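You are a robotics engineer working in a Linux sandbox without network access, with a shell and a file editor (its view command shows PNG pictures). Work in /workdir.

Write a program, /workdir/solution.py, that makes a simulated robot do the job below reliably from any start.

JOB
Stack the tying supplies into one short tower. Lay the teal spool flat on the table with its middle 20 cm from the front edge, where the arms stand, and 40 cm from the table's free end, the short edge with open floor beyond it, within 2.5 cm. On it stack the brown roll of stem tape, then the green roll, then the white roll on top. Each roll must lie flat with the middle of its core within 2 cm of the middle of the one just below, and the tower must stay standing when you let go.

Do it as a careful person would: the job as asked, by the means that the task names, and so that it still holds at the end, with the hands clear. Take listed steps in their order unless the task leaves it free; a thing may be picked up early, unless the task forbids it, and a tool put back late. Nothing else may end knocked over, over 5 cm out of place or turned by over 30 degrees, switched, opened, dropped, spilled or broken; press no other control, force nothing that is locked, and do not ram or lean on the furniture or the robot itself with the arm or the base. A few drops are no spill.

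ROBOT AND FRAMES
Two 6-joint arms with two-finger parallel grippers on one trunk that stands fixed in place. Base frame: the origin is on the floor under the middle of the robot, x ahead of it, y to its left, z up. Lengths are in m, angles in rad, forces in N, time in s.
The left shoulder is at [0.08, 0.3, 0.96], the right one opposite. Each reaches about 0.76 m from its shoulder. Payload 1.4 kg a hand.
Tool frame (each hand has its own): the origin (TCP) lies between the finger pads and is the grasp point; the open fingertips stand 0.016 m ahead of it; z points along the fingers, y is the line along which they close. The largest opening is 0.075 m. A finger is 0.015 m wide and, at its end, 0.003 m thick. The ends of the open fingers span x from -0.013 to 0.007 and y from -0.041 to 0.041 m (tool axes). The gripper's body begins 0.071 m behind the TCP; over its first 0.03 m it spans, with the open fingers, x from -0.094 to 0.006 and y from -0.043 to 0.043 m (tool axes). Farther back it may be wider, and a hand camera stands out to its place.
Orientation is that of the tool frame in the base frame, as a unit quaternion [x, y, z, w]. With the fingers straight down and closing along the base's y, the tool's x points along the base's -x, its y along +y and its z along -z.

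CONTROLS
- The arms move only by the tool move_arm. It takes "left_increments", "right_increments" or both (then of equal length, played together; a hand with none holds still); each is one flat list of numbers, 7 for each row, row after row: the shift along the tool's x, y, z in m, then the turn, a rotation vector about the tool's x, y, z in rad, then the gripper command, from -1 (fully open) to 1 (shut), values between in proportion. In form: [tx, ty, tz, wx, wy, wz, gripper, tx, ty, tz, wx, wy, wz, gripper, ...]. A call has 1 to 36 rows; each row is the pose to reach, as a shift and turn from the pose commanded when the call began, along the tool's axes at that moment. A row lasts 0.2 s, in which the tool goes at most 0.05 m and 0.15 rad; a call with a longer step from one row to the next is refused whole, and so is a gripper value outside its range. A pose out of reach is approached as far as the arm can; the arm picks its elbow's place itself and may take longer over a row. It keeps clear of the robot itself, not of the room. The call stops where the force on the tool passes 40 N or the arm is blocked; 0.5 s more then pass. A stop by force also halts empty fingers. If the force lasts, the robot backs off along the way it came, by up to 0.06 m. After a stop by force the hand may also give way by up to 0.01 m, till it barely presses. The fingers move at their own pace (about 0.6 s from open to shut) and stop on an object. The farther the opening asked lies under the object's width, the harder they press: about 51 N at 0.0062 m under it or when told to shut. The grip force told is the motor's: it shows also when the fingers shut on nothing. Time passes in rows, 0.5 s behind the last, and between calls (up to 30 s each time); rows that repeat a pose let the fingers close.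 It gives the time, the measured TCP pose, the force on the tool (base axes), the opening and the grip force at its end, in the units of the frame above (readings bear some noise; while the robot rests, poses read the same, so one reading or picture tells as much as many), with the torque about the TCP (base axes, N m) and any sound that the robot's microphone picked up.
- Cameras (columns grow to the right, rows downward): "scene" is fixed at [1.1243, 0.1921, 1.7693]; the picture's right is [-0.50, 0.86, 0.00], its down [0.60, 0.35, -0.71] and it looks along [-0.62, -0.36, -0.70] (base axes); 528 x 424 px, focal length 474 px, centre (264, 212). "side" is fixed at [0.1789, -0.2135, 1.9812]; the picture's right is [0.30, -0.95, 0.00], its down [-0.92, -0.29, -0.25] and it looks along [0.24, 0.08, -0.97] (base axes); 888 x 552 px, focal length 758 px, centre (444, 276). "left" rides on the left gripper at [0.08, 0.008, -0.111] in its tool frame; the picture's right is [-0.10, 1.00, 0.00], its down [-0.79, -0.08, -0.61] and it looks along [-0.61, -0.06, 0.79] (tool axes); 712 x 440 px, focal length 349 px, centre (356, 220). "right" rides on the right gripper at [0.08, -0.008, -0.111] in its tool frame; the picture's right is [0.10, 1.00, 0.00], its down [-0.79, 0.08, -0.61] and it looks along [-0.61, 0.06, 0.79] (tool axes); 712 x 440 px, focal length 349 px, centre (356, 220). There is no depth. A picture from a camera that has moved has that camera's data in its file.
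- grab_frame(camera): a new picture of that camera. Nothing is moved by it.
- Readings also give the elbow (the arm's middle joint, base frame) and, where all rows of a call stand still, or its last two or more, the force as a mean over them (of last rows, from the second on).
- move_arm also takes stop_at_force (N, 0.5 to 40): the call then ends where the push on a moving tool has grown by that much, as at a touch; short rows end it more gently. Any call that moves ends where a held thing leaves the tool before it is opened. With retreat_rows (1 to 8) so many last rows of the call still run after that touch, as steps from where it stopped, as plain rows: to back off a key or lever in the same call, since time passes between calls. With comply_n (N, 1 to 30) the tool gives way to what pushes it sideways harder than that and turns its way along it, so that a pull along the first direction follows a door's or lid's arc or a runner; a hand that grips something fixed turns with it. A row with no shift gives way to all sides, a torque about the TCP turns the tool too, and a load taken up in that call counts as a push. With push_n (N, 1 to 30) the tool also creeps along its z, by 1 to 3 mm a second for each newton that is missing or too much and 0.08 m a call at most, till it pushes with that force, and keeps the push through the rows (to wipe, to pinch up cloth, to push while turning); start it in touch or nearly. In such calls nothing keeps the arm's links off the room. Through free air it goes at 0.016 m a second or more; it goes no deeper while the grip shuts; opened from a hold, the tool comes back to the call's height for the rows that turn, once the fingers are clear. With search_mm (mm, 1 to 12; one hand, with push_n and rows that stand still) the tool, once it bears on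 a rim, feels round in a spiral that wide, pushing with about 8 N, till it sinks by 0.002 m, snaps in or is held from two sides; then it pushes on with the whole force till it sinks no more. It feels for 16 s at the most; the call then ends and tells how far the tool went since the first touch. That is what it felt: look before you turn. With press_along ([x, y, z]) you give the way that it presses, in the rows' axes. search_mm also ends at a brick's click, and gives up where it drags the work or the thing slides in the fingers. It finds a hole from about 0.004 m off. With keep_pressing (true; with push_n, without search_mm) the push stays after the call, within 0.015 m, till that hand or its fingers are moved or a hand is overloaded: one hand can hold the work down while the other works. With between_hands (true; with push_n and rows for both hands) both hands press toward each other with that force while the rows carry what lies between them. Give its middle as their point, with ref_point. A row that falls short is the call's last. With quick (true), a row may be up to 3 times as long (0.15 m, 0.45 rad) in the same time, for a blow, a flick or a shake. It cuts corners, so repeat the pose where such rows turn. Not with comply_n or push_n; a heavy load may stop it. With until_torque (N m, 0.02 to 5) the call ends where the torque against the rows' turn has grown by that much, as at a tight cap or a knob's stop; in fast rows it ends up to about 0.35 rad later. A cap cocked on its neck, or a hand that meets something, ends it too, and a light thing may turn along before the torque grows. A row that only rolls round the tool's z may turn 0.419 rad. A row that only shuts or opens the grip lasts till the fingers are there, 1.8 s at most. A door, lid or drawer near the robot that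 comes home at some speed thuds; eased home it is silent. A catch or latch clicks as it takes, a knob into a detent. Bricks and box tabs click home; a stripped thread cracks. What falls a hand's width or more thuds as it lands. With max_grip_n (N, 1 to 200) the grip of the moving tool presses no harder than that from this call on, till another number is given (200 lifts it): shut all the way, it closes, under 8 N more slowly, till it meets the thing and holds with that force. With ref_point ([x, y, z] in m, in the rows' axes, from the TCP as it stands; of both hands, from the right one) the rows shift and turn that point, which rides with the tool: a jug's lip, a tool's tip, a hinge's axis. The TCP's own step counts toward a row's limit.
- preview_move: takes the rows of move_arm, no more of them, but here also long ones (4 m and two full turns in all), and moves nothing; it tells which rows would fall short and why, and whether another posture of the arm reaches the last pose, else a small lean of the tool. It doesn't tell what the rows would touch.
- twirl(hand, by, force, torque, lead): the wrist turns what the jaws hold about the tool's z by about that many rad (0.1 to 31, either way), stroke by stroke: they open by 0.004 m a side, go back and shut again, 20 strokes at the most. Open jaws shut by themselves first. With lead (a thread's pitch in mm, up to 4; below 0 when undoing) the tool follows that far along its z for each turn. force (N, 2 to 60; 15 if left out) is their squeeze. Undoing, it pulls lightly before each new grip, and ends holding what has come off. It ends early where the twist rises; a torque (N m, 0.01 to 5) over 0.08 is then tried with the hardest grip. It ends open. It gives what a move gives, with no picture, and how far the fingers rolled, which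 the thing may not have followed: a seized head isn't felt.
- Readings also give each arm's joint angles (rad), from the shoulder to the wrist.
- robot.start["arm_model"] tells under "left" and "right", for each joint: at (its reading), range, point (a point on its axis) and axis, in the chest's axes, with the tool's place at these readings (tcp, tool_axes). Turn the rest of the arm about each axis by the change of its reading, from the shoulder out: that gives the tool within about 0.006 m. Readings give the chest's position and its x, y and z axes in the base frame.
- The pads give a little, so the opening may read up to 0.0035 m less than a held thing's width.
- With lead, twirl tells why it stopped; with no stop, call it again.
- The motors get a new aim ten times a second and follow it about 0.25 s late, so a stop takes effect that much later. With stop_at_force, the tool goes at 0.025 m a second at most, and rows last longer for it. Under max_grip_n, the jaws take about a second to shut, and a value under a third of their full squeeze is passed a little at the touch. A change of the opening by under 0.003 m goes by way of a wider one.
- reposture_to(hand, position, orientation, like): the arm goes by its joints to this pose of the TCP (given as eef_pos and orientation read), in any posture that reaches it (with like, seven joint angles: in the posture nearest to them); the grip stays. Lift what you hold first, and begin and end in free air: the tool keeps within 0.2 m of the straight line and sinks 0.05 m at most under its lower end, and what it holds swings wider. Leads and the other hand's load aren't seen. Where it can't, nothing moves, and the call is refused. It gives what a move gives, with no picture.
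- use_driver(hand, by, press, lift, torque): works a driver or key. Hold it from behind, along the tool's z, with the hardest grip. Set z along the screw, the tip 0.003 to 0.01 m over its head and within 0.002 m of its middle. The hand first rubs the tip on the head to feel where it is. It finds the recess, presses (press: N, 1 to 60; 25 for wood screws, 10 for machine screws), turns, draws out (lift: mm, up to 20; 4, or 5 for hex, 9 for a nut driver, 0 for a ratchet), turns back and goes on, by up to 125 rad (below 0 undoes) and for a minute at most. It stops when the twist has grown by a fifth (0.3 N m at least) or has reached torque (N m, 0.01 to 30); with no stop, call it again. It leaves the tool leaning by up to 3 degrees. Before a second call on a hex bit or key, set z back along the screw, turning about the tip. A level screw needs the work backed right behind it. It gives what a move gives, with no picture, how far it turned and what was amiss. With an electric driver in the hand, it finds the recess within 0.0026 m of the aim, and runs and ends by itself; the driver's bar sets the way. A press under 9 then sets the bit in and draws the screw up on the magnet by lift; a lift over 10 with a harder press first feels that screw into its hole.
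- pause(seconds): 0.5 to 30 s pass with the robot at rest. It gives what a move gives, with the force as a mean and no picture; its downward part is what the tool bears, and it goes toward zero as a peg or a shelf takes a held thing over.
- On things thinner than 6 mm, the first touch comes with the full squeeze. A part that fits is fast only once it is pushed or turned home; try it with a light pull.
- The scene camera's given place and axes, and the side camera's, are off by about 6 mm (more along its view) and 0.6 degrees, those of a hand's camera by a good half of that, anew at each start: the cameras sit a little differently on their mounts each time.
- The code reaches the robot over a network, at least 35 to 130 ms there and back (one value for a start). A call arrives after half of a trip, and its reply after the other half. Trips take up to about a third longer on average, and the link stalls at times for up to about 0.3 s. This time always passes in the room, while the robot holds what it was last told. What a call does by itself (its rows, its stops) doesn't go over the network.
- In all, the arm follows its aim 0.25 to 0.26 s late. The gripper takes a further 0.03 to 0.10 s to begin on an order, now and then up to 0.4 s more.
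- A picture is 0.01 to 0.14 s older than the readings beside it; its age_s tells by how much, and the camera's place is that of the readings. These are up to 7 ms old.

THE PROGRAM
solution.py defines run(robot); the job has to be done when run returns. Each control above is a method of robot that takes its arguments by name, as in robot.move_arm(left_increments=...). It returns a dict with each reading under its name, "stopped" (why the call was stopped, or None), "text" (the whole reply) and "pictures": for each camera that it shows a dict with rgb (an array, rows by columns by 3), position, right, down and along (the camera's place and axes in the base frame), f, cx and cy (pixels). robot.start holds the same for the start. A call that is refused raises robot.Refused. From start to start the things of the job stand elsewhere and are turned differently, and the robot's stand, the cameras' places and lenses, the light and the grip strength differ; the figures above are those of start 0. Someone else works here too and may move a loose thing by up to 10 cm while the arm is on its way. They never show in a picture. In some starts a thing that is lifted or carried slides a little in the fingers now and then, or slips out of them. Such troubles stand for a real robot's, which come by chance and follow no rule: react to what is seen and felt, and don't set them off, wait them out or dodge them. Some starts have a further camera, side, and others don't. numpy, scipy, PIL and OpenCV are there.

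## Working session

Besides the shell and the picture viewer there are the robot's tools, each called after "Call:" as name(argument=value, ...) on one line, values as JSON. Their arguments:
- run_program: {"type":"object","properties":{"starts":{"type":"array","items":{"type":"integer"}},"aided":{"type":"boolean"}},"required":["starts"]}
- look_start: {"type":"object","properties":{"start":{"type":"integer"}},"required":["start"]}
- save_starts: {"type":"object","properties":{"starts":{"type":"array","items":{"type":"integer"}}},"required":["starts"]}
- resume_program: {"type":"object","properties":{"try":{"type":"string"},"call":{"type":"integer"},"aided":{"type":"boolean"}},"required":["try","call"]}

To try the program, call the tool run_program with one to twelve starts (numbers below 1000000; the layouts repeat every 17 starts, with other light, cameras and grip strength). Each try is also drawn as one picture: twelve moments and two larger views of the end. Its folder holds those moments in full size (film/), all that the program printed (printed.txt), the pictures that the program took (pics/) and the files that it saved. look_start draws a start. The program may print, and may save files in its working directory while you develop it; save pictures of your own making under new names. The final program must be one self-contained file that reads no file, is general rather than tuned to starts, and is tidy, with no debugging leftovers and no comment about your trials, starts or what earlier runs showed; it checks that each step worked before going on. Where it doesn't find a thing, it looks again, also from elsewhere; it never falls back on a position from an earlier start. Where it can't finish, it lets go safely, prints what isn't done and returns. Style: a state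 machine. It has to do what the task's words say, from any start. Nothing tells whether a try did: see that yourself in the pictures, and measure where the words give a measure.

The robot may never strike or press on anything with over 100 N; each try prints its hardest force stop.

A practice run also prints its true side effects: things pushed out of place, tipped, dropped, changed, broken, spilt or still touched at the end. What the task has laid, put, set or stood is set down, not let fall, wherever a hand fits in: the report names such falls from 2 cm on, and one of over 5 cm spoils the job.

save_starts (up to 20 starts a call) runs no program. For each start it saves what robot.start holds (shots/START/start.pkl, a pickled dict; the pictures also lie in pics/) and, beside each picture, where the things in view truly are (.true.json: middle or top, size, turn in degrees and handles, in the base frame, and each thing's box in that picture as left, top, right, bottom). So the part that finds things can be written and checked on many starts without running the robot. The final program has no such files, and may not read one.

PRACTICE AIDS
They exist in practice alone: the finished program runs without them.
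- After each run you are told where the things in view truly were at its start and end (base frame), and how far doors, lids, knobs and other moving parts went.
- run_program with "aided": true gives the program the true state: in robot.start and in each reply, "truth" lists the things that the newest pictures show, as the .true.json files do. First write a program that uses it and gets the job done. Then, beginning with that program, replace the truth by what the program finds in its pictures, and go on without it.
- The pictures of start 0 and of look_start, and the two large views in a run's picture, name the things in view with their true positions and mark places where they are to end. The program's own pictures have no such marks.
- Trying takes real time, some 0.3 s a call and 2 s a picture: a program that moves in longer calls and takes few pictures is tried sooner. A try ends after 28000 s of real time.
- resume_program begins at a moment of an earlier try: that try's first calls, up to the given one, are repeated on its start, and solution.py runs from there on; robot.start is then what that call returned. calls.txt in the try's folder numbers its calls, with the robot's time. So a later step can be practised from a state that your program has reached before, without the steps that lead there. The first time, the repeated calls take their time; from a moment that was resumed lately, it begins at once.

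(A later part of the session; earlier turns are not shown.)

```bash
cd /workdir && cat src/a_head.py src/b_vision.py
```

```text
"""Stack the tying supplies: the teal spool on its spot, then the brown, green and white roll on it.

The program is a state machine (class Job). The fixed cameras tell where the bench's edges and the
things are; the hand cameras guide every touch, since the hands lie somewhat off their readings.
The spool is wider than the gripper, so it is slid with the shut fingertips in its hole. The rolls
are gripped across, carried low and set down.
"""
import re
from copy import copy
from dataclasses import dataclass, replace
from enum import Enum, auto

import cv2
import numpy as np
from scipy import ndimage, sparse
from scipy.sparse.csgraph import dijkstra
from scipy.spatial.transform import Rotation

UP = np.array([0.0, 0.0, 1.0])

# The job.
FROM_FRONT_EDGE = 0.20
FROM_FREE_END = 0.40
STACK_ORDER = ("brown", "green", "white")
SPOT_AIM, SPOT_LIMIT = 0.010, 0.025        # the spool's distance from its spot: aimed for, allowed
CORE_AIM, CORE_LIMIT = 0.013, 0.020        # a roll's offset from the one below: aimed for, allowed
USUAL_BENCH_HEIGHT = 0.90


@dataclass(frozen=True)
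class Shape:
    radius: float
    height: float
    core_radii: tuple
    flange: float = 0.0


SPOOL = Shape(0.052, 0.019, (0.008,), flange=0.0015)
ROLL = Shape(0.033, 0.0127, (0.0127, 0.015))
SHAPES = {"spool": SPOOL, "brown": ROLL, "green": ROLL, "white": ROLL}
NAMES = {"spool": "spool", "brown": "brown roll", "green": "green roll", "white": "white roll"}

# Lightness, red against blue and greenness, as logarithms relative to the bench around the thing.
FACE_TINTS = {"spool": (0.13, -0.39, 0.06), "brown": (-0.37, 0.05, -0.03),
              "green": (-0.35, -0.21, 0.30), "white": (0.43, -0.31, -0.01)}
WALL_TINTS = {"spool": (-0.60, -0.70, 0.17), "brown": (-0.80, 0.21, -0.01),
              "green": (-0.80, -0.09, 0.33), "white": (-0.10, -0.19, -0.01)}
NEAR_LEEWAYS = (0.5, 0.25, 0.2), (0.35, 0.14, 0.07)         # of the face's tint and of the wall's
FAR_LEEWAYS = (0.15, 0.08, 0.06), (0.8, 0.25, 0.12)


# ---------------------------------------------------------------- geometry

def unit(v):
    return v / np.linalg.norm(v, axis=-1, keepdims=True)


def flat(v):
    """The horizontal part of a vector."""
    return np.asarray(v, float) * (1.0, 1.0, 0.0)


def apart(a, b):
    """The horizontal distance between points."""
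    return np.linalg.norm(flat(np.subtract(a, b)), axis=-1)


def at_height(point, z):
    return flat(point) + z * UP


def heading(angle):
    return np.array([np.cos(angle), np.sin(angle), 0.0])


def apart_from_line(points, start, end):
    """The horizontal distance of points from the straight stretch between start and end."""
    way = flat(end - start)
    share = np.clip((points - start) @ way / max(way @ way, 1e-9), 0.0, 1.0)
    return apart(points, start + share[..., None] * way)


def turn(rotation_vector):
    return Rotation.from_rotvec(rotation_vector).as_matrix()


def swing(start, end):
    """The rotation vector that takes one set of axes to another."""
    return Rotation.from_matrix(end @ start.T).as_rotvec()


def turn_onto(a, b):
    """The shortest rotation that takes unit vector a to unit vector b."""
    axis = np.cross(a, b)
    return turn(axis / max(np.linalg.norm(axis), 1e-9) * angle_between(a, b))


def angle_between(a, b):
    return np.arctan2(np.linalg.norm(np.cross(a, b)), a @ b)


def plane_axes(normal):
    first = unit(np.cross((0.0, 1.0, 0.0), normal))
    return first, np.cross(normal, first)


def compass(normal, count):
    """Unit vectors all round in the plane with this normal."""
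    first, second = plane_axes(normal)
    angles = np.linspace(0, 2 * np.pi, count, endpoint=False)[:, None]
    return np.cos(angles) * first + np.sin(angles) * second


def steps(half, step):
    count = int(round(half / step))
    return np.arange(-count, count + 1) * step


def lattice(*axes):
    return np.stack(np.meshgrid(*axes, indexing="ij"), axis=-1)


# ---------------------------------------------------------------- pictures

class View:
    """A picture in logarithmic colour, with its camera and a mask of what can't be seen in it."""

    def __init__(self, picture):
        self.origin = np.array(picture["position"], float)
        self.axes = Rotation.from_matrix([picture["right"], picture["down"], picture["along"]]).as_matrix()
        self.focal = picture["f"]
        self.centre = np.array([picture["cx"], picture["cy"]]) - 0.5
        self.colour = np.log(cv2.GaussianBlur(np.asarray(picture["rgb"], np.float32), (0, 0), 0.7) + 12.0)
        self.open = np.zeros(self.colour.shape[:2], np.uint8)
        self.open[2:-2, 2:-2] = 1

    def pixels(self, points):
        local = (points - self.origin) @ self.axes.T
        return local[..., :2] / np.maximum(local[..., 2:], 1e-3) * self.focal + self.centre

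    def colours(self, pixels):
        return self._lookup(self.colour, pixels, cv2.INTER_LINEAR).reshape(pixels.shape[:-1] + (3,))

    def shows(self, pixels):
        return self._lookup(self.open, pixels, cv2.INTER_NEAREST).reshape(pixels.shape[:-1]) > 0

    @staticmethod
    def _lookup(image, pixels, interpolation):
        table = np.clip(pixels, -1e4, 1e4).reshape(-1, pixels.shape[-2], 2).astype(np.float32)
        return cv2.remap(image, table, None, interpolation)

    def median_colour(self, points):
        pixels = self.pixels(points.reshape(-1, 3))
        shown = self.shows(pixels)
        return np.median(self.colours(pixels)[shown], axis=0) if shown.sum() >= 4 else np.full(3, np.nan)

    def hide(self, points):
        """Mask the convex body with these corners."""
        hull = cv2.convexHull(np.clip(self.pixels(points), -1e4, 1e4).round().astype(np.int32))
        self.open = cv2.fillConvexPoly(self.open.copy(), hull, 0)

    def without(self, discs, margin):
        """The same view with these discs masked."""
        view = copy(self)
        for disc in discs:
            view.hide(disc.corners(margin))
        return view

    def line_up(self, seen, known):
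        """Correct the camera's pose so that a disc seen in the picture lies as it is known to."""
        levelling = turn_onto(seen.normal, known.normal)
        self.origin, self.axes = known.top + levelling @ (self.origin - seen.top), self.axes @ levelling.T

    def trace(self, points, tangents):
        """The pixels of points on an outline, and the outline's normals there."""
        pixels = self.pixels(points)
        along = unit(self.pixels(points + 1e-4 * tangents) - pixels + 1e-12)
        return pixels, along[..., ::-1] * (1, -1)

    def best_shift(self, points, tangents, shifts):
        """Which of these shifts lays an outline on the picture's edges best, and how well."""
        normals = self.trace(points, tangents)[1]
        pixels = self.pixels(points + shifts[:, None])
        contrast = np.linalg.norm(self.colours(pixels + normals) - self.colours(pixels - normals), axis=-1)
        scores = (contrast / (contrast + 0.1) * self.shows(pixels)).mean(axis=1)
        return shifts[scores.argmax()], scores.max()

    def nearest_edges(self, pixels, normals, span):
        """For each pixel, the way along its normal to the likeliest edge, and that edge's contrast."""
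        ways = steps(2 * span + 1, 0.5)
        profile = self.colours(pixels[:, None] + normals[:, None] * ways[:, None])
        contrast = np.linalg.norm(profile[:, 2:] - profile[:, :-2], axis=-1)
        before, here, after, ways = contrast[:, :-2], contrast[:, 1:-1], contrast[:, 2:], ways[2:-2]
        peaks = here * ((here >= before) & (here > after))
        best = np.arange(len(pixels)), (peaks / (peaks + 0.06) * np.exp(-0.5 * (ways / span) ** 2)).argmax(axis=1)
        bend = np.minimum(before[best] - 2 * here[best] + after[best], -1e-6)
        fraction = np.clip(0.25 * (before[best] - after[best]) / bend, -0.25, 0.25)
        return ways[best[1]] + fraction, peaks[best] * self.shows(pixels)

    def fit(self, outline, guess, spread, spans):
        """Move an outline onto the picture's edges.

        outline(values) gives points and tangents; spread says how far each value may stray from
        its guess, and spans how many pixels to search in each round. Returns the values and the
        share of the visible outline that then lies on an edge.
        """
        values, stiffness = np.array(guess, float), np.diag((2.0 / np.asarray(spread, float)) ** 2)
        for span in spans:
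            pixels, normals = self.trace(*outline(values))
            ways, contrast = self.nearest_edges(pixels, normals, span)
            slopes = np.stack([((self.pixels(outline(values + nudge)[0]) - pixels) * normals).sum(axis=1)
                               for nudge in 1e-4 * np.eye(len(values))], axis=1) / 1e-4
            change = np.zeros(len(values))
            for scale in (span, span / 2, span / 3):
                weights = contrast / (contrast + 0.06) / (1 + ((ways - slopes @ change) / scale) ** 2) ** 2
                weighted = slopes.T * weights
                change = np.linalg.solve(weighted @ slopes + stiffness,
                                         weighted @ ways + stiffness @ (guess - values))
            values = values + change
        on_edge = (np.abs(ways - slopes @ change) < 0.8) & (contrast > 0.02)
        return values, on_edge.sum() / max(self.shows(pixels).sum(), 0.4 * len(pixels))


def tint(colour):
    red, green, blue = np.moveaxis(colour, -1, 0)
    return np.stack([(red + green + blue) / 3, red - blue, green - (red + blue) / 2], axis=-1)


# ---------------------------------------------------------------- finding the discs

JUST_SEEN, FAIRLY_SEEN, CLEARLY_SEEN = 0.55, 0.62, 0.70     # the share of an outline that lies on edges
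FLAT = np.radians(7)                            # a disc that slopes more leans on something


@dataclass
class Disc:
    """The spool or a roll: the middle of its top face, that face's normal and how well it was seen.

    Of a covered disc, one with another on or over it, only the near side is looked for.
    """
    shape: Shape
    top: np.ndarray
    normal: np.ndarray
    quality: float = 0.0
    covered: bool = False

    @property
    def bottom(self):
        return self.top - self.shape.height * self.normal

    @property
    def slope(self):
        return angle_between(self.normal, UP)

    @property
    def summit(self):
        return self.top[2] + self.shape.radius * np.sin(self.slope)

    def corners(self, margin=0.001):
        rim = compass(self.normal, 24) * (self.shape.radius + margin)
        return np.vstack([self.top + rim + margin * self.normal, self.bottom + rim - margin * self.normal])


def disc_outline(view, disc):
    """The circles of a disc that face the camera, as a function of its place and slope."""
    shape, eye = disc.shape, view.origin - disc.top
    circles = [(shape.radius, 0.0, 72), (shape.radius, shape.height, 72)]
    if not disc.covered:
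        circles += [(radius, 0.0, 32) for radius in shape.core_radii]
    if shape.flange and shape.flange * view.focal / np.linalg.norm(eye) > 1.5:
        circles.append((shape.radius, shape.flange, 72))
    rows = []
    for radius, depth, count in circles:
        angles = np.linspace(0, 2 * np.pi, count, endpoint=False)
        least_facing = 1.5 * radius if depth else -radius if disc.covered else -np.inf
        rows += [(radius, depth, angle) for angle in angles[compass(disc.normal, count) @ eye > least_facing]]
    radii, depths, angles = np.array(rows).T[:, :, None]

    def outline(values):
        normal = unit(np.append(values[3:], 1.0))
        first, second = plane_axes(normal)
        outward = np.cos(angles) * first + np.sin(angles) * second
        return values[:3] + radii * outward - depths * normal, np.cross(normal, outward)

    return outline, np.append(disc.top, disc.normal[:2] / disc.normal[2])


def fit_disc(view, disc, spread, slope_spread, spans):
    outline, guess = disc_outline(view, disc)
    values, quality = view.fit(outline, guess, (*spread, slope_spread, slope_spread), spans)
    return replace(disc, top=values[:3], normal=unit(np.append(values[3:], 1.0)), quality=quality)


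def fit_near_disc(view, disc):
    """The whole pose of a disc close to a hand's camera."""
    fits = [fit_disc(view, disc, (0.05, 0.05, 0.05), 0.3, spans)
            for spans in ((8, 6, 4, 3, 2, 2, 1.5, 1.5), (3, 3, 2, 2, 1.5, 1.5))]
    return max(fits, key=lambda fitted: fitted.quality)


def fit_flat_disc(view, disc, height_spread=1e-4):
    """The place of a disc that is taken to lie flat."""
    return fit_disc(view, disc, (0.1, 0.1, height_spread), 1e-4, (1.5, 1.5, 1, 1))


def circle_kernel(radius, step, width):
    way = steps(radius + 3 * width, step)
    spots = way[None, :] + 1j * way[:, None]
    weights = np.exp(-0.5 * ((np.abs(spots) - radius) / width) ** 2)
    return weights / weights.sum() * np.exp(2j * np.angle(spots))


def round_things(view, shape, middle, normal, half, step=0.0015, width=0.002):
    """Discs whose top faces lie in this plane, found by edges that run round in circles."""
    first, second = plane_axes(normal)
    way = steps(half + shape.radius, step)
    plane = middle + way[None, :, None] * first + way[:, None, None] * second
    pixels = view.pixels(plane)
    image = view.colours(pixels)
    slope = (cv2.Sobel(image, cv2.CV_32F, 1, 0) + 1j * cv2.Sobel(image, cv2.CV_32F, 0, 1)) / 8
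    strength = cv2.GaussianBlur((np.abs(slope) ** 2).sum(axis=2), (0, 0), width / step)
    grain = ((slope ** 2).sum(axis=2) * view.shows(pixels) / (strength + 0.02 ** 2)).astype(np.complex64)
    radii = (shape.radius, np.mean(shape.core_radii)) if shape == ROLL else (shape.radius,)
    score = 1.0
    for radius in radii:
        kernel = circle_kernel(radius, step, width)
        match = cv2.filter2D(grain.real, -1, kernel.real) + cv2.filter2D(grain.imag, -1, kernel.imag)
        score = score * np.maximum(match, 0) ** (1 / len(radii))
    peaks = (score > 0.25) & (score == ndimage.maximum_filter(score, int(0.02 / step)))
    peaks &= np.linalg.norm(plane - middle, axis=2) < half
    return [Disc(shape, top, normal, quality) for top, quality in zip(plane[peaks], score[peaks])]


def bench_colour_around(view, foot):
    ring = compass(UP, 48)
    return view.median_colour(np.array([foot + radius * ring for radius in (0.06, 0.075, 0.09)]))


def wall_points(view, disc):
    """Points halfway up the part of a disc's wall that faces the camera."""
    ring = compass(disc.normal, 48)
    return (disc.top + disc.bottom) / 2 + disc.shape.radius * ring[np.argsort(ring @ (disc.top - view.origin))[:16]]


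def kind_of(view, disc, bench_colour, near=False):
    """Which thing a disc is by its colour (or None), and by how much that colour misses.

    From afar the wall is only a pixel or two high; from near, at a slant, the face may glare.
    """
    face = tint(view.median_colour(disc.top + (disc.shape.radius - 0.008) * compass(disc.normal, 48)) - bench_colour)
    wall = tint(view.median_colour(wall_points(view, disc)) - bench_colour)
    face_leeway, wall_leeway = NEAR_LEEWAYS if near else FAR_LEEWAYS
    if disc.shape == SPOOL and np.isnan(wall).any():
        return None, np.inf
    misses = {kind: np.linalg.norm(np.nan_to_num([(face - FACE_TINTS[kind]) / face_leeway,
                                                  (wall - WALL_TINTS[kind]) / wall_leeway], nan=1.5))
              for kind, shape in SHAPES.items() if shape == disc.shape}
    kind = min(misses, key=misses.get)
    return (kind if misses[kind] < 4.5 else None), misses[kind]


def far_sightings(view, bench_height):
    """(merit, kind, disc) for all that looks like one of the things from afar, taken to lie on the bench."""
    sightings = []
    for shape in (SPOOL, ROLL):
        for rough in round_things(view, shape, np.array([0.5, 0.0, bench_height + shape.height]), UP, 0.5):
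            if rough.quality > 0.5:
                disc = fit_flat_disc(view, rough)
                kind, miss = kind_of(view, disc, bench_colour_around(view, disc.bottom))
                if kind and disc.quality > 0.35:
                    sightings.append((min(disc.quality, rough.quality) - 0.1 * miss, kind, disc))
    return sightings


def follow_disc(view, disc):
    """A disc close to a hand's camera that may have shifted a little in the picture, or None."""
    outline, values = disc_outline(view, disc)
    shifts = lattice(steps(0.009, 0.00075), steps(0.009, 0.00075), steps(0.009, 0.003)).reshape(-1, 3) @ view.axes
    shift = view.best_shift(*outline(values), shifts)[0]
    fitted = fit_near_disc(view, replace(disc, top=disc.top + shift))
    return fitted if fitted.quality > JUST_SEEN else None


def follow_covered_disc(view, kind, disc, bench_height):
    """A flat disc of known height within a tower, told from its neighbours by its wall's colour, or None."""
    disc = replace(disc, normal=UP, covered=True)
    shifts = lattice(steps(0.018, 0.001), steps(0.018, 0.001), [0.0]).reshape(-1, 3)
    walls = np.median(view.colours(view.pixels(wall_points(view, disc) + shifts[:, None])), axis=1)
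    walls = tint(walls - bench_colour_around(view, at_height(disc.top, bench_height)))
    misses = {other: np.linalg.norm((walls - WALL_TINTS[other]) / NEAR_LEEWAYS[1], axis=1) for other in SHAPES}
    shifts = shifts[misses[kind] == np.min(list(misses.values()), axis=0)]
    if not len(shifts):
        return None
    outline, values = disc_outline(view, disc)
    fitted = fit_flat_disc(view, replace(disc, top=disc.top + view.best_shift(*outline(values), shifts)[0]))
    return fitted if fitted.quality > CLEARLY_SEEN else None


def near_sightings(view, like, planes, half, bench_height):
    """(merit, kind, disc) for discs like this one near these planes, each a way from the camera and a normal."""
    roughs = [rough for way, normal in planes for scale in (0.9, 1.0, 1.1)
              for rough in round_things(view, like.shape, view.origin + scale * way, normal, half)]
    sightings = []
    for rough in sorted(roughs, key=lambda disc: -disc.quality)[:10]:
        disc = fit_near_disc(view, replace(rough, covered=like.covered))
        around = bench_colour_around(view, disc.top - (like.top[2] - bench_height) * UP)
        kind, miss = kind_of(view, disc, around, near=True)
        if kind and disc.quality > JUST_SEEN and (disc.shape == ROLL or disc.slope < np.radians(9)):
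            sightings.append((disc.quality - 0.1 * miss, kind, disc))
    return sorted(sightings, key=lambda sighting: -sighting[0])


def find_near_disc(view, kind, expected, half, bench_height):
    """A thing within half of where it is expected, in a hand's view of uncertain height and slope, or None."""
    sideways = unit(np.cross(UP, view.axes[2]))
    camera_slopes = [turn(pitch * sideways) for pitch in np.radians((-4, 0, 4))]
    as_expected = [(slope @ (expected.top - view.origin), slope @ expected.normal) for slope in camera_slopes]
    leaning = [(expected.top - view.origin, unit(UP + steepness * way))
               for steepness in (0.2, 0.4) for way in compass(UP, 8)]
    for planes in (as_expected, leaning) if expected.shape == ROLL and half < 0.1 else (as_expected,):
        for _, seen_kind, disc in near_sightings(view, expected, planes, half, bench_height):
            if seen_kind == kind:
                return disc
    return None


def find_leaning_roll(view, spool):
    """{kind: disc} for a roll that leans on the spool or on the tower, if there is one."""
    like = Disc(ROLL, spool.top + 0.013 * UP, UP)
    planes = [(like.top + 0.06 * way - view.origin, np.cos(slope) * UP + np.sin(slope) * way)
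              for way in compass(UP, 12) for slope in np.radians((20, 35, 50, 65, 80))]
    planes = [(way, normal) for way, normal in planes if unit(way) @ normal < -0.15]
    sightings = near_sightings(view, like, planes, 0.04, spool.bottom[2])
    return next(({kind: disc} for _, kind, disc in sightings
                 if disc.slope > 1.5 * FLAT and disc.quality > CLEARLY_SEEN), {})


# ---------------------------------------------------------------- finding the bench

def like_bench(colours, bench_colour):
    return (np.abs(tint(colours - bench_colour)) < (0.5, 0.2, 0.06)).all(axis=-1)


def find_edge(view, inside, angles, along, reach, least_length):
    """The first long straight border met on going outward over the bench from the point inside.

    Tries the given directions outward; along gives the stretch of the border to examine, to the
    left of that direction. Returns the direction's angle and the distance, or None.
    """
    ways, spacing = np.arange(0.0, reach, 0.002), abs(along[1] - along[0])
    bench_colour = bench_colour_around(view, inside)
    merits = np.zeros((len(angles), len(ways) - 4))
    for row, angle in enumerate(angles):
        points = inside + ways[:, None, None] * heading(angle) + along[:, None] * heading(angle + np.pi / 2)
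        pixels = view.pixels(points)
        colours, shown = ndimage.uniform_filter1d(view.colours(pixels), 5, axis=1), view.shows(pixels)
        usable = ndimage.minimum_filter1d(shown[:-4] & shown[4:], 5, axis=1)
        usable &= np.roll(like_bench(colours[:-4], bench_colour), 3, axis=0)
        contrast = np.linalg.norm(colours[4:] - colours[:-4], axis=2)
        lengthwise = np.linalg.norm(np.gradient(colours[2:-2], axis=1), axis=2) * 0.008 / spacing
        sharp = usable & (contrast == ndimage.maximum_filter1d(contrast, 5, axis=0))
        sharp &= contrast > np.maximum(0.06, 3 * ndimage.uniform_filter(lengthwise, 3))
        count = ndimage.maximum_filter1d(sharp, 3, axis=0).sum(axis=1)
        enough = (count * spacing > least_length) & (count > 0.5 * usable.sum(axis=1))
        merits[row] = enough * (np.minimum(contrast, 0.15) * sharp).sum(axis=1)
    best = merits.max(axis=0)
    peaks = np.flatnonzero((best > 0) & (best == ndimage.maximum_filter1d(best, 5)))
    if not len(peaks):
        return None
    peaks = peaks[ways[peaks] < ways[peaks[0]] + 0.04]
    first = peaks[best[peaks] > 0.6 * best[peaks].max()][0]

    def outline(values):
        tangent = heading(values[0] + np.pi / 2)
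        return inside + values[1] * heading(values[0]) + along[:, None] * tangent, np.tile(tangent, (len(along), 1))

    guess = np.array([angles[merits[:, first].argmax()], ways[first + 2]])
    return view.fit(outline, guess, (0.03, 0.005), (1.5, 1, 1))[0]


def bench_ends_at(view, inside, edge, along):
    """Whether the bench's colour is gone for good beyond this border."""
    axes = [heading(edge[0]), heading(edge[0] + np.pi / 2)]
    bench = view.median_colour(inside + lattice(edge[1] - np.arange(0.01, 0.05, 0.01), along) @ axes)
    pixels = view.pixels(inside + lattice(edge[1] + np.arange(0.01, 0.2, 0.01), along) @ axes)
    alike = (np.abs(tint(view.colours(pixels) - bench)) < (0.2, 0.05, 0.04)).all(axis=-1)
    return alike[view.shows(pixels)].sum() < 0.25 * view.shows(pixels).sum()


def measure_bench(view, foot):
    """How a point on the bench lies to its edges: (forward angle, way to the front, way to the end).

    The way to the free end is measured to the left, so it is negative for an end on the right.
    What the picture doesn't show is NaN.
    """
    front = find_edge(view, foot, np.pi + np.radians(steps(15, 0.5)), np.arange(-0.1, 0.45, 0.005), 0.45, 0.15)
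    if front is None:
        return np.full(3, np.nan)
    forward, to_front = front[0] - np.pi, front[1]
    for side in (1, -1):
        stretch = -side * (np.arange(0.01, 0.35, 0.004) - to_front)
        end = find_edge(view, foot, forward + side * np.pi / 2 + np.radians(steps(2, 0.5)), stretch, 0.7, 0.08)
        if end is not None and bench_ends_at(view, foot, end, stretch):
            return np.array([forward, to_front, side * end[1]])
    return np.array([forward, to_front, np.nan])
```

```bash
cd /workdir && cat src/c_arm.py src/d_plan.py
```

```text
# ---------------------------------------------------------------- the arms

OPEN, SHUT = -1.0, 1.0
GRIP_FORCE = 25
TIP = np.array([0.0066, 0.0, 0.016])            # tool frame: the fingers' lowest edge when they lean forward
WRIST = np.array([-0.044, 0.0, -0.2403])        # tool frame: the first joint of the wrist
HAND_CAMERA = np.array([0.08, 0.0, -0.111])
LONGEST_STRETCH = 0.508                         # from the shoulder to the wrist
LEAST_LEAN = np.radians(25)                     # of the fingers from straight down; more of it reaches farther
USUAL_LEAN = np.radians(33)
SLIDING_LEAN = np.radians(42)                   # the shut fingertips then wedge into a hole evenly
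LOWEST_LEAN = np.radians(49)                    # with more, the camera comes too near the bench
UTMOST_LEAN = np.radians(60)
LONGEST_LEAD = 0.018                            # of the aim over the fingertips: bounds what they press with
NEAREST_RAY = np.radians(11)                    # how far ahead of the fingers' line the hand's camera starts to see
ROW_TURN = 0.12


class Trouble(Exception):
    """A step didn't work as it should."""


def hand_axes(yaw, lean):
    """The tool's axes when the hand faces yaw and its fingers lean forward from straight down."""
    return turn(yaw * UP) @ turn((0.0, -lean, 0.0)) @ np.diag([-1.0, 1.0, -1.0])


def facing(axes):
    return unit(flat(axes[:, 2] - axes[:, 0]))


def yaw_of(axes):
    return np.arctan2(*facing(axes)[1::-1])


def lean_of(axes):
    return np.arctan2(axes[:, 2] @ facing(axes), -axes[2, 2])


def finger_edges(opening):
    """Points and tangents along the fingertips' edges, in the tool frame."""
    edges = [((-0.0053, 0.0, 0.016), (-0.028, 0.0, -0.014), 14), ((0.0066, 0.0, 0.016), (-0.0053, 0.0, 0.016), 5),
             ((0.0066, 0.0026, 0.016), (0.0066, 0.0057, -0.001), 14),
             ((0.0066, 0.0003, 0.016), (0.0066, 0.0023, 0.016), 3)]
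    points = np.vstack([np.linspace(start, end, 2 * count + 1)[1::2] for start, end, count in edges])
    tangents = np.vstack([np.tile(np.subtract(end, start), (count, 1)) for start, end, count in edges])
    points[:, 1] += opening / 2
    return np.vstack([points, points * (1, -1, 1)]), unit(np.vstack([tangents, tangents * (1, -1, 1)]))


def gripper_bodies(opening):
    """The corners of convex bodies that cover the fingers and the gripper, in the tool frame."""
    sections = [lattice((back, 0.0076), (opening / 2 - 0.001, opening / 2 + thickness), (z,)).reshape(-1, 3)
                for back, thickness, z in ((-0.0065, 0.004, 0.017), (-0.021, 0.008, -0.002), (-0.062, 0.042, -0.062))]
    finger = [np.vstack(sections[:2]), np.vstack(sections[1:])]
    palm = lattice((-0.094, 0.008), (-0.08, 0.08), (-0.1, -0.058)).reshape(-1, 3)
    return finger + [part * (1, -1, 1) for part in finger] + [palm]


class Arm:
    """One arm. Its poses are those of the fingertips, corrected by what its camera has shown."""

    def __init__(self, robot, side):
        self.robot, self.side, self.reading = robot, side, robot.start
        joints = np.array(robot.start["arm_model"][side]["point"]) + robot.start["chest position"]
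        self.pivot, self.shoulder_offset = at_height(joints[0], joints[1][2]), apart(joints[0], joints[1])
        self.outward = np.sign(self.pivot[1])
        self.grip = OPEN
        self.aim, self.aim_axes = self.read("eef_pos"), self.read_axes
        self.level, self.bias, self.corrected = np.eye(3), np.zeros(3), False
        self.camera_error = None

    def read(self, name):
        return np.array(self.reading[f"{self.side}_{name}"], float)

    @property
    def read_axes(self):
        return Rotation.from_quat(self.read("orientation")).as_matrix()

    @property
    def axes(self):
        return self.level @ self.read_axes

    @property
    def centre(self):
        return self.read("eef_pos") + self.bias

    @property
    def tip(self):
        return self.centre + self.axes @ TIP

    @property
    def aimed_tip(self):
        return self.aim + self.bias + self.level @ self.aim_axes @ TIP

    @property
    def opening(self):
        return float(self.read("opening"))

    @property
    def holds(self):
        return self.grip == SHUT and self.opening > 0.008

    def bearing(self, point):
        way = point - self.pivot
        return np.arctan2(way[1], way[0])

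    def reaches(self, tip, axes):
        wrist = tip - self.bias + self.level.T @ axes @ (WRIST - TIP) - self.pivot
        return np.hypot(apart(wrist, 0) - self.shoulder_offset, wrist[2]) < LONGEST_STRETCH

    def within_reach(self, tip, axes):
        """These axes, leaning as much farther forward as the arm needs to reach this point."""
        sideways = np.cross(facing(axes), UP)
        for extra in np.arange(0.0, UTMOST_LEAN - lean_of(axes), 0.005):
            leaned = turn(extra * sideways) @ axes
            if self.reaches(tip, leaned):
                return leaned
        raise Trouble(f"the {self.side} arm can't reach that far")

    def least_lean(self, tip, yaw):
        """The usual lean or as much more as the arm needs to reach this point, or infinity."""
        leans = np.arange(USUAL_LEAN, UTMOST_LEAN, 0.01)
        return next((lean for lean in leans if self.reaches(tip, hand_axes(yaw, lean))), np.inf)

    def axes_towards(self, tip, lean):
        """The hand's axes for reaching straight out to this point, with this lean or as much more as it takes."""
        return self.within_reach(tip, hand_axes(self.bearing(tip), lean))

    def go(self, *poses, pace=0.035):
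        """Aim at (tip, axes) poses one after another, in straight lines, pace metres a row."""
        path = [(self.aim, self.aim_axes)]
        for tip, axes in poses:
            axes, (start, start_axes) = self.within_reach(tip, axes), path[-1]
            way, turning = tip - axes @ TIP - self.bias - start, swing(start_axes, self.level.T @ axes)
            count = int(max(np.linalg.norm(way) / pace, np.linalg.norm(turning) / ROW_TURN)) + 1
            path += [(start + way * share, turn(turning * share) @ start_axes)
                     for share in np.arange(1, count + 1) / count]
        for first in range(1, len(path), 36):
            self.send(path[first:first + 36])

    def send(self, path, **options):
        """Play one row for each aim of the path."""
        rows = [(*(self.aim_axes.T @ (aim - self.aim)), *(self.aim_axes.T @ swing(self.aim_axes, axes)), self.grip)
                for aim, axes in path]
        self.reading = self.robot.move_arm(**{f"{self.side}_increments": np.ravel(rows).tolist()}, **options)
        self.aim, self.aim_axes = path[-1]
        missed = re.findall(r"row (\d+)", "".join(re.findall(r"out of reach.*", self.reading["text"])))
        fault = self.reading["stopped"] or (str(len(path)) in missed and "its aim is out of reach")
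        if fault:
            self.aim, self.aim_axes = self.read("eef_pos"), self.read_axes
            raise Trouble(f"the {self.side} arm fell short: {fault}")

    def nudge(self, shift, pace=0.005):
        """Shift the aim, keeping the lead that it has over the soft joints."""
        self.go((self.aimed_tip + shift, self.level @ self.aim_axes), pace=pace)

    def near(self, tip, tolerance):
        """Whether the fingertips are at this point; their height is harder to hit and counts less."""
        return np.linalg.norm((tip - self.tip) * (1.0, 1.0, 0.7)) < tolerance

    def close_in(self, tip, tolerance=0.0018):
        """Take up what the joints' friction has left of the way to a point."""
        for _ in range(4):
            if self.near(tip, tolerance):
                return
            lead = self.aimed_tip - self.tip
            if np.linalg.norm(lead - 0.5 * max(lead[2], 0.0) * UP) > LONGEST_LEAD:
                raise Trouble(f"the {self.side} hand is held up")
            self.nudge(0.7 * (tip - self.tip))

    def settle(self, tip, axes, tolerance=0.0018, pace=0.015):
        self.go((tip, axes), pace=pace)
        self.close_in(tip, tolerance)

    def sink(self, height, lead=LONGEST_LEAD):
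        """Lower the fingertips straight down to this height, or until something bears them."""
        for _ in range(4):
            drop = min(self.tip[2] - height + 0.001, lead - self.tip[2] + self.aimed_tip[2])
            if drop > 0.0018:
                self.nudge(-drop * UP)

    def set_grip(self, grip):
        self.grip = grip
        self.send([(self.aim, self.aim_axes)] * 2, max_grip_n=GRIP_FORCE)

    def look(self):
        """A view from the hand's camera with the gripper masked."""
        picture = self.robot.grab_frame(camera=self.side)["pictures"][self.side]
        view = View(picture)
        mount = self.read_axes.T @ (view.origin - self.read("eef_pos"))
        view.origin, view.axes = self.centre + self.axes @ mount, view.axes @ self.level.T
        if self.camera_error is None and self.grip == OPEN:
            self.find_fingertips(view)
        if self.camera_error is not None:
            view.origin = view.origin - self.axes @ self.camera_error
        for body in gripper_bodies(self.opening):
            view.hide(self.centre + body @ self.axes.T)
        return view

    def find_fingertips(self, view):
        """Learn how the camera sits on its mount from where it shows the fingertips."""
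        points, tangents = finger_edges(self.opening)
        points, tangents = self.centre + points @ self.axes.T, tangents @ self.axes.T
        shifts = lattice(steps(0.008, 0.0005), steps(0.008, 0.0005), steps(0.008, 0.002)).reshape(-1, 3) @ view.axes
        rough = view.best_shift(points, tangents, shifts)[0]
        shift, quality = view.fit(lambda values: (points + values, tangents), rough, (0.02,) * 3, (2, 1.5, 1.5))
        if quality > 0.6:
            self.camera_error = self.axes.T @ shift

    def correct(self, seen, known):
        """Take on the correction under which a disc just seen lies as it is known to."""
        levelling = turn_onto(seen.normal, known.normal)
        self.bias = self.bias + known.top - self.centre - levelling @ (seen.top - self.centre)
        self.level, self.corrected = levelling @ self.level, True


# ---------------------------------------------------------------- planning

CELL = 0.005
WANTED_GAP = 0.025                              # kept free round a thing that is slid, where there is room
BLOCKED = 1e4
AGREEMENT = 0.012                               # between two measures of the same length

# The hand's low parts in the tool frame with their radii: the open fingers' outer edges and the camera.
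LOW_PARTS = np.array([(0.0066, 0.04, 0.016, 0.001), (-0.005, 0.04, 0.016, 0.001), (0.0066, 0.043, 0.0, 0.001),
                      (0.0066, 0.052, -0.025, 0.001), (0.0066, 0.078, -0.06, 0.001), (*HAND_CAMERA, 0.016)])
LOW_PARTS = np.vstack([LOW_PARTS, LOW_PARTS * (1, -1, 1, 1)])


class Bench:
    """The bench's top round the spool's spot: its edges, and where pictures have shown it bare."""

    def __init__(self, spot, forward, end_side):
        self.spot = spot
        offsets = lattice(steps(0.22, CELL), steps(0.45, CELL))
        self.cells = spot + offsets @ np.array([heading(forward), heading(forward + np.pi / 2)])
        self.to_edge = np.minimum(FROM_FRONT_EDGE + offsets[..., 0], FROM_FREE_END - end_side * offsets[..., 1])
        self.bare, self.to_clutter = {}, None

    def note(self, camera, view, discs):
        """Mark as bare what this view shows in the bench's colour or as one of the job's own discs."""
        pixels = view.pixels(self.cells)
        colour = view.median_colour(self.cells[(apart(self.cells, self.spot) < 0.2) & (self.to_edge > 0)])
        self.bare[camera] = view.shows(pixels) & (like_bench(view.colours(pixels), colour)
                                                  | ~view.without(discs, 0.008).shows(pixels))
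        bare = np.any(list(self.bare.values()), axis=0) | (self.to_edge < 0.015)
        self.to_clutter = ndimage.distance_transform_edt(bare) * CELL

    def nearest_cell(self, point):
        return np.unravel_index(apart(self.cells, point).argmin(), self.to_edge.shape)

    def gaps(self, shape, others):
        """The room round a disc on each cell: to other discs and the edges, and to the clutter."""
        gaps = [apart(self.cells, other.top) - other.shape.radius - shape.radius for other in others]
        return np.min(gaps + [self.to_edge - 0.6 * shape.radius], axis=0), self.to_clutter - shape.radius

    def route(self, arm, disc, others, end_costs):
        """The cheapest way for an arm to slide a disc: its cost, its points and its narrowest gap."""
        start = self.nearest_cell(disc.top)
        gaps, clutter_gaps = self.gaps(disc.shape, others)
        stretch = apart(self.cells, arm.pivot)
        costs = (1 + 30 * np.maximum(1 - gaps / WANTED_GAP, 0) ** 2 + 50 * np.maximum(stretch - 0.58, 0)
                 + 30 * np.clip(1 - clutter_gaps / WANTED_GAP, 0, 1.2) ** 2
                 + BLOCKED * ((gaps < min(0.003, gaps[start] - 0.001)) | (stretch > 0.665) | (stretch < 0.22)))
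        numbers = np.arange(costs.size).reshape(costs.shape)
        hops = ((0, 1), (1, 0), (1, 1), (1, -1), (1, 2), (2, 1), (1, -2), (2, -1))
        froms = np.tile(numbers[2:-2, 2:-2].ravel(), (len(hops), 1))
        tos = froms + (np.array(hops) @ (costs.shape[1], 1))[:, None]
        weights = np.linalg.norm(hops, axis=1)[:, None] * (costs.flat[froms] + costs.flat[tos]) / 2
        graph = sparse.csr_matrix((weights.ravel(), (froms.ravel(), tos.ravel())), shape=(costs.size, costs.size))
        totals, previous = dijkstra(graph, directed=False, indices=numbers[start], return_predecessors=True)
        totals = totals + end_costs.ravel()
        way = [totals.argmin()]
        while previous[way[0]] >= 0:
            way.insert(0, previous[way[0]])
        cost = totals[way[-1]] if len(way) > 1 else np.inf
        return cost, self.cells.reshape(-1, 3)[way], np.minimum(gaps, clutter_gaps).flat[way].min()


def hand_gap(tip, axes, discs):
    """How far the open hand keeps from these discs, beside or above them."""
    points, radii = tip + (LOW_PARTS[:, :3] - TIP) @ axes.T, LOW_PARTS[:, 3]
    return min((np.maximum(apart(points, disc.top) - disc.shape.radius, points[:, 2] - disc.top[2]) - radii).min()
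               for disc in discs)


def stand_off(disc, height, axes):
    """How far short of a disc's middle fingertips at this height must stay for their camera to see all of it."""
    camera = axes @ (HAND_CAMERA - TIP)
    unseen = (height + camera[2] - disc.bottom[2]) * np.tan(lean_of(axes) + NEAREST_RAY)
    return unseen + disc.shape.radius - apart(camera, 0)


def grip_point(roll, yaw, bench):
    """Where the fingertips go to grip a roll across its middle, and nothing that it lies on."""
    on_bench = roll.bottom[2] < bench.spot[2] + 0.003
    lift = -0.002 if roll.slope > 2 * FLAT else 0.0018 if on_bench else 0.0035
    return roll.bottom - 0.003 * heading(yaw) + lift * UP


def plan_grip(arms, bench, roll, others, foot):
    """The best (arm, axes) to pick up a roll and set it down at foot, or None."""
    options = []
    for arm in arms:
        lean_there = arm.least_lean(foot + 0.01 * UP, arm.bearing(foot))
        for offset in np.radians(steps(50, 10)):
            yaw = arm.bearing(roll.top) + offset
            tip = grip_point(roll, yaw, bench)
            level_lean = lean_there - np.radians(4) - np.arcsin(roll.normal @ heading(yaw))
            lean = max(arm.least_lean(tip, yaw), min(level_lean, LOWEST_LEAN))
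            askew = abs(roll.normal @ heading(yaw + np.pi / 2))
            if lean > LOWEST_LEAN or np.isinf(lean_there) or apart(tip, arm.pivot) < 0.25 or askew > FLAT:
                continue
            axes = hand_axes(yaw, lean)
            gap = min(hand_gap(tip - back * (heading(yaw) - 0.9 * UP), axes, others) for back in (0.0, 0.01, 0.02))
            clutter_gap = min(bench.to_clutter[bench.nearest_cell(tip + side * axes[:, 1])] for side in (-0.04, 0.04))
            if gap > 0.004:
                cost = 0.3 * abs(offset) + lean + 40 * max(0.014 - gap, 0) + 25 * max(0.012 - clutter_gap, 0)
                options.append((cost + lean_there / 2 + 0.3 * apart(tip, arm.pivot), arm, axes))
    return min(options, key=lambda option: option[0])[1:] if options else None


def agreed(values):
    """The mean of the two closest values if they agree, else NaN."""
    values = np.sort([value for value in values if np.isfinite(value)])
    if len(values) < 2 or np.diff(values).min() > AGREEMENT:
        return np.nan
    first = np.diff(values).argmin()
    return values[first:first + 2].mean()
```

```bash
cd /workdir && sed -n 1,330p src/e_job.py
```

```text
# ---------------------------------------------------------------- the job

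MOST_SETBACKS = 15
MOST_DECISIONS = 35
MOST_SLIDES = 5                                 # of any one roll
FARTHEST = 0.70                                 # from an arm's pivot: no thing of the job lies beyond
TRAVEL_HEIGHT = 0.10                            # of the fingertips over the bench
CARRY_GAP = 0.013                               # between a carried roll and what it passes over
PRESS = 0.019                                   # an aim so far under a disc's top keeps the fingertips in its hole


class State(Enum):
    SURVEY = auto()                             # find the things from afar
    DECIDE = auto()                             # choose the next step from how the things lie
    SLIDE = auto()                              # slide a disc with the fingertips in its hole
    PICK = auto()                               # grip a roll
    STACK = auto()                              # set the held roll on the tower
    SET_ASIDE = auto()                          # set the held roll on a bare part of the bench
    INSPECT = auto()                            # measure the tower from near
    RECOVER = auto()                            # get the hand clear after a setback
    DONE = auto()
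    GIVE_UP = auto()


@dataclass
class Step:
    """What is being done: with which thing and arm, along which route or with which grip."""
    kind: str
    arm: Arm
    route: np.ndarray = None
    axes: np.ndarray = None
    then: State = State.SURVEY


class Job:
    def __init__(self, robot):
        self.robot = robot
        self.arms = [Arm(robot, side) for side in ("left", "right")]
        self.cameras = [camera for camera in ("side", "scene") if camera in robot.start["pictures"]]
        self.camera_shifts = {}                 # bring the fixed cameras into line with the first one
        self.height = USUAL_BENCH_HEIGHT
        self.bench = None
        self.things = {}                        # the discs by kind, as last seen
        self.misses = dict.fromkeys(SHAPES, 0)  # how often in a row a hand didn't find each where it was seen
        self.step = None
        self.load = None                        # the held roll in the tool frame
        self.slides = dict.fromkeys(SHAPES, 0)
        self.setbacks = self.decisions = 0

    def run(self):
        actions = {State.SURVEY: self.survey, State.DECIDE: self.decide, State.SLIDE: self.slide,
                   State.PICK: self.pick, State.STACK: self.stack, State.SET_ASIDE: self.set_aside,
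                   State.INSPECT: self.inspect, State.RECOVER: self.recover}
        state = State.SURVEY
        while state not in (State.DONE, State.GIVE_UP):
            try:
                state = actions[state]()
            except (Trouble, self.robot.Refused) as trouble:
                print(f"Setback in {state.name}: {trouble}")
                self.setbacks += 1
                state = State.RECOVER if self.setbacks < MOST_SETBACKS else State.GIVE_UP
        if state is State.GIVE_UP:
            self.let_go()
        self.report()

    # ------------------------------------------------------------ what is known

    def others(self, kind):
        return [disc for other, disc in self.things.items() if other != kind]

    def raised(self):
        """The rolls that don't lie flat on the bench: from the lowest up, and last those that lean."""
        kinds = [kind for kind, disc in self.things.items()
                 if disc.bottom[2] > self.height + 0.003 or disc.slope > FLAT]
        return sorted(kinds, key=lambda kind: (self.things[kind].slope > FLAT, self.things[kind].top[2]))

    def tower(self, tolerance=CORE_AIM):
        """The spool and the rolls that lie on it as they should."""
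        tower = ["spool"]
        for kind in STACK_ORDER:
            roll, below = self.things.get(kind), self.things[tower[-1]]
            if (roll is None or roll.slope > FLAT or abs(roll.bottom[2] - below.top[2]) > 0.004
                    or apart(roll.top, below.top) > tolerance):
                break
            tower.append(kind)
        return tower

    def in_reach(self, disc):
        return apart(disc.top, self.nearest_arm(disc.top).pivot) < FARTHEST

    def clear_of_spool(self, roll):
        return apart(roll.top, self.things["spool"].top) > SPOOL.radius + ROLL.radius - 0.008

    def summit(self):
        return max(disc.summit for disc in self.things.values())

    def seated(self, disc):
        """A disc that lies nearly flat, put exactly on the nearest level that there is to lie on."""
        if disc.shape == SPOOL:
            return Disc(SPOOL, at_height(disc.top, self.height + SPOOL.height), UP)
        if disc.slope > FLAT:
            return disc
        over_spool = "spool" in self.things and apart(disc.top, self.things["spool"].top) < SPOOL.radius + 0.01
        levels = self.height + over_spool * SPOOL.height + ROLL.height * np.arange(3)
        return Disc(ROLL, at_height(disc.top, levels[np.abs(levels - disc.bottom[2]).argmin()] + ROLL.height), UP)

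    def loaded(self):
        """Whether the roll that was picked up is still between the fingers."""
        return self.load is not None and self.step.arm.holds and self.step.arm.opening > 2 * ROLL.radius - 0.012

    def held(self):
        arm = self.step.arm
        return Disc(ROLL, arm.centre + arm.axes @ self.load.top, arm.axes @ self.load.normal)

    def note_load(self, roll):
        arm = self.step.arm
        self.load = Disc(ROLL, arm.axes.T @ (roll.top - arm.centre), arm.axes.T @ roll.normal)

    def missed(self, kind):
        self.misses[kind] += 1
        return Trouble(f"the {NAMES[kind]} isn't where it was")

    # ------------------------------------------------------------ SURVEY

    def survey(self):
        """Bring the things' places up to date. What is hidden is remembered, until a hand has missed it."""
        found, views = self.look_from_afar()
        for kind in self.raised() if self.misses["spool"] else ():
            del self.things[kind]
        for kind, count in self.misses.items():
            if count:
                self.things.pop(kind, None)
            if count % 3 == 2:
                found.pop(kind, None)
        if "spool" in found:
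            for kind in self.raised():
                self.things[kind].top = self.things[kind].top + found["spool"].top - self.things["spool"].top
            self.things["spool"] = found.pop("spool")
        self.search(["spool"], views)
        self.things.update({kind: roll for kind, roll in found.items() if self.clear_of_spool(roll)})
        if self.bench is None:
            self.find_spot(views)
        for arm in (self.step.arm, self.other_arm(self.step.arm)) if self.step else ():
            if len(self.things) < len(SHAPES):
                self.read_tower(arm)
        self.search(STACK_ORDER, views)
        for camera, view in views.items():
            self.bench.note(camera, view, self.things.values())
        return State.DECIDE

    def look_from_afar(self):
        """What the fixed cameras show with the arms out of the way, and their views."""
        self.park(*self.arms)
        found, views = {}, {}
        for camera in self.cameras:
            view = views[camera] = View(self.robot.grab_frame(camera=camera)["pictures"][camera])
            if self.bench is None and not found:
                self.gauge_height(view)
            view.origin = view.origin + self.camera_shifts.get(camera, 0.0)
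            seen = self.likeliest(view, self.height)
            shared = [found[kind].top - seen[kind].top for kind in seen if kind in found]
            if shared and camera not in self.camera_shifts:
                self.camera_shifts[camera] = flat(np.median(shared, axis=0))
                view.origin = view.origin + self.camera_shifts[camera]
                seen = self.likeliest(view, self.height)
            found = seen | found
        return found, views

    def likeliest(self, view, height):
        """Of each kind the best sighting within reach; one where the thing was last is preferred."""
        def merit(sighting):
            value, kind, disc = sighting
            return value + 0.3 * (kind in self.things and apart(disc.top, self.things[kind].top) < 0.015)

        return {kind: disc for _, kind, disc in sorted(far_sightings(view, height), key=merit) if self.in_reach(disc)}

    def gauge_height(self, view):
        """Take the bench's height from the spool's size in a picture, where it is clearly not the usual one."""
        for height in USUAL_BENCH_HEIGHT + np.array([0.0, -0.08, 0.08, -0.16, 0.16]):
            seen = self.likeliest(view, height)
            if "spool" in seen and len(seen) > 1:
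                gauged = fit_flat_disc(view, seen["spool"], height_spread=0.2).bottom[2]
                self.height = gauged if abs(gauged - USUAL_BENCH_HEIGHT) > 0.035 else USUAL_BENCH_HEIGHT
                return

    def look_from_above(self, arm, point, turned=0.0):
        """A wide view of the bench round a point, from a raised hand."""
        yaw = arm.bearing(point)
        stretch = np.clip(apart(point, arm.pivot) - 0.2, 0.21, 0.36)
        axes = hand_axes(yaw + turned, np.radians(np.interp(stretch, (0.25, 0.36), (22, 30))))
        self.park(self.other_arm(arm))
        self.rise(arm)
        arm.go((at_height(arm.pivot + stretch * heading(yaw), self.height + 0.18), axes))
        return arm.look()

    def search(self, kinds, views):
        """Look for those of these things that are still missing with the hands' cameras."""
        for ahead, aside in ((0.45, 0.12), (0.45, -0.12), (0.62, 0.15), (0.62, -0.15), (0.45, 0.33), (0.45, -0.33)):
            missing = [kind for kind in kinds if kind not in self.things]
            if not missing:
                return
            point = np.array([ahead, aside, self.height])
            arm = self.nearest_arm(point)
            view = views[arm.side] = self.look_from_above(arm, point)
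            for kind in missing:
                expected = Disc(SHAPES[kind], point + SHAPES[kind].height * UP, UP, covered=kind == "spool")
                disc = find_near_disc(view, kind, expected, 0.22, self.height)
                if (disc and disc.quality > CLEARLY_SEEN and self.in_reach(disc)
                        and (kind == "spool" or self.clear_of_spool(disc))):
                    self.things[kind] = Disc(disc.shape, at_height(disc.top, expected.top[2]), UP)
        missing = [NAMES[kind] for kind in kinds if kind not in self.things]
        if missing:
            raise Trouble(f"can't find the {' or the '.join(missing)}")

    def find_spot(self, views):
        """Measure the spool's way to its spot in view after view, until two of them agree."""
        spool, arm = self.things["spool"], self.nearest_arm(self.things["spool"].top)
        ways = [self.way_to_spot(views[camera]) for camera in self.cameras]
        for turned in np.radians((0, 25, -25)):
            if len(ways) > 1 and np.isfinite([agreed(values) for values in np.array(ways).T[:2]]).all():
                break
            view = self.look_from_above(arm, spool.top, turned)
            seen = find_near_disc(view, "spool", spool, 0.07, self.height)
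            if seen:
                view.line_up(seen, spool)
                views[arm.side] = view
                ways.append(self.way_to_spot(view))
        if len(ways) > len(self.cameras) and apart(self.look_from_afar()[0].get("spool", spool).top, spool.top) > 0.006:
            raise Trouble("the spool was moved while the bench was measured")
        ways = np.array(ways)
        if not np.isfinite(ways[:, 1]).any():
            raise Trouble("can't see the bench's edges")
        ahead, aside = (np.nan_to_num(agreed(values), nan=np.nanmedian(values)) for values in ways.T[:2])
        forward = ways[np.nanargmin(np.maximum(np.abs(ways[:, 0] - ahead), AGREEMENT)), 2]
        spot = spool.bottom + ahead * heading(forward) + aside * heading(forward + np.pi / 2)
        self.bench = Bench(spot, forward, ways[np.nanargmin(np.abs(ways[:, 1] - aside)), 3])

    def way_to_spot(self, view):
        """By one view: how far ahead and to the left the spot lies, which way is ahead, and the free end's side."""
        bare = view.without(self.things.values(), 0.008)
        forward, to_front, to_end = measure_bench(bare, self.things["spool"].bottom)
        return FROM_FRONT_EDGE - to_front, to_end - np.sign(to_end) * FROM_FREE_END, forward, np.sign(to_end)

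    # ------------------------------------------------------------ DECIDE

    def decide(self):
        self.decisions += 1
        if self.decisions > MOST_DECISIONS:
            return State.GIVE_UP
        settled = self.raised() or self.slides["spool"] >= 3
        on_spot = apart(self.things["spool"].top, self.bench.spot) < (SPOT_LIMIT - 0.007 if settled else SPOT_AIM)
        tower = self.tower() if on_spot else ["spool"]
        due = STACK_ORDER[len(tower) - 1:][:1] if on_spot else ()
        strays = [kind for kind in self.raised() if kind not in tower]
        if strays and (tuple(strays) != due or self.things[strays[-1]].slope > FLAT):
            return self.plan_pick(strays[-1], self.resting_place(strays[-1]), State.SET_ASIDE)
        if not on_spot:
            return self.plan_spool_slide()
        if due:
            return self.plan_pick(due[0], self.things[tower[-1]].top, State.STACK)
        self.park(*self.arms)
        return State.DONE

    def plan_pick(self, kind, foot, then):
        grip = plan_grip(self.arms, self.bench, self.things[kind], self.others(kind), foot)
        if grip is None:
            return self.plan_slide_aside(kind)
        self.step = Step(kind, grip[0], axes=grip[1], then=then)
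        return State.PICK

    def plan_route(self, kind, end_costs):
        """Make the cheapest slide of a thing the next step, and return its narrowest gap."""
        disc = self.things[kind]

        def effort(option):
            facing_away = disc.normal @ heading(option[-1].bearing(disc.top))
            return option[0] + 200 * facing_away

        routes = [(*self.bench.route(arm, disc, self.others(kind), end_costs), arm) for arm in self.arms]
        cost, route, gap, arm = min(routes, key=effort)
        self.step = Step(kind, arm, route=route)
        return gap if np.isfinite(cost) else -np.inf

    def plan_spool_slide(self):
        """Slide the spool to its spot, unless a roll has to make way first."""
        spot, spool = self.bench.spot, self.things["spool"]
        gap = self.plan_route("spool", 100 * apart(self.bench.cells, spot) / CELL)
        gaps = {kind: apart_from_line(self.things[kind].top, spool.top, spot) - SPOOL.radius - ROLL.radius
                for kind in STACK_ORDER}
        nearest = min(gaps, key=gaps.get)
        if gaps[nearest] < 0.008 and (gap < 0.005 or apart(self.step.route[-1], spot) > CELL):
            return self.plan_slide_aside(nearest)
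        return State.SLIDE if np.isfinite(gap) else State.GIVE_UP

    def plan_slide_aside(self, kind):
        possible = self.slides[kind] < MOST_SLIDES and np.isfinite(self.plan_route(kind, self.resting_costs(kind)))
        return State.SLIDE if possible else State.GIVE_UP

    def resting_costs(self, kind):
        """How badly each cell suits a roll: it should be roomy, in easy reach and out of the spool's way."""
        cells, spot = self.bench.cells, self.bench.spot
        gaps = np.minimum(*self.bench.gaps(ROLL, self.others(kind)))
        gaps = np.minimum(gaps, apart_from_line(cells, self.things["spool"].top, spot) - SPOOL.radius - ROLL.radius)
        stretch = apart(cells, self.nearest_arm(spot).pivot)
        lacks = (0.03 - gaps, stretch - 0.57, 0.3 - stretch, 0.03 - apart(cells, self.things[kind].top))
        return 200 * np.maximum(lacks, 0).sum(axis=0) / CELL

    def resting_place(self, kind):
        costs = self.resting_costs(kind) + apart(self.bench.cells, self.things[kind].top) / CELL
        return self.bench.cells.reshape(-1, 3)[costs.argmin()]

    # ------------------------------------------------------------ SLIDE

    def slide(self):
        kind, arm, route = self.step.kind, self.step.arm, self.step.route
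        top, normal = self.things[kind].top, self.things[kind].normal
        axes = arm.axes_towards(top + 0.01 * UP, SLIDING_LEAN)
        if not self.sight(axes):
            return State.DECIDE
        arm.set_grip(SHUT)
        hole = top - 0.003 * facing(axes)
        arm.settle(hole + 0.013 * normal, axes, tolerance=0.003)
        self.track()
        arm.nudge(hole + 0.005 * normal - arm.tip)
        arm.close_in(hole + 0.005 * normal, tolerance=0.0022)
        self.track()
        arm.nudge(-0.015 * normal)
        arm.sink(top[2] - 0.01)
```

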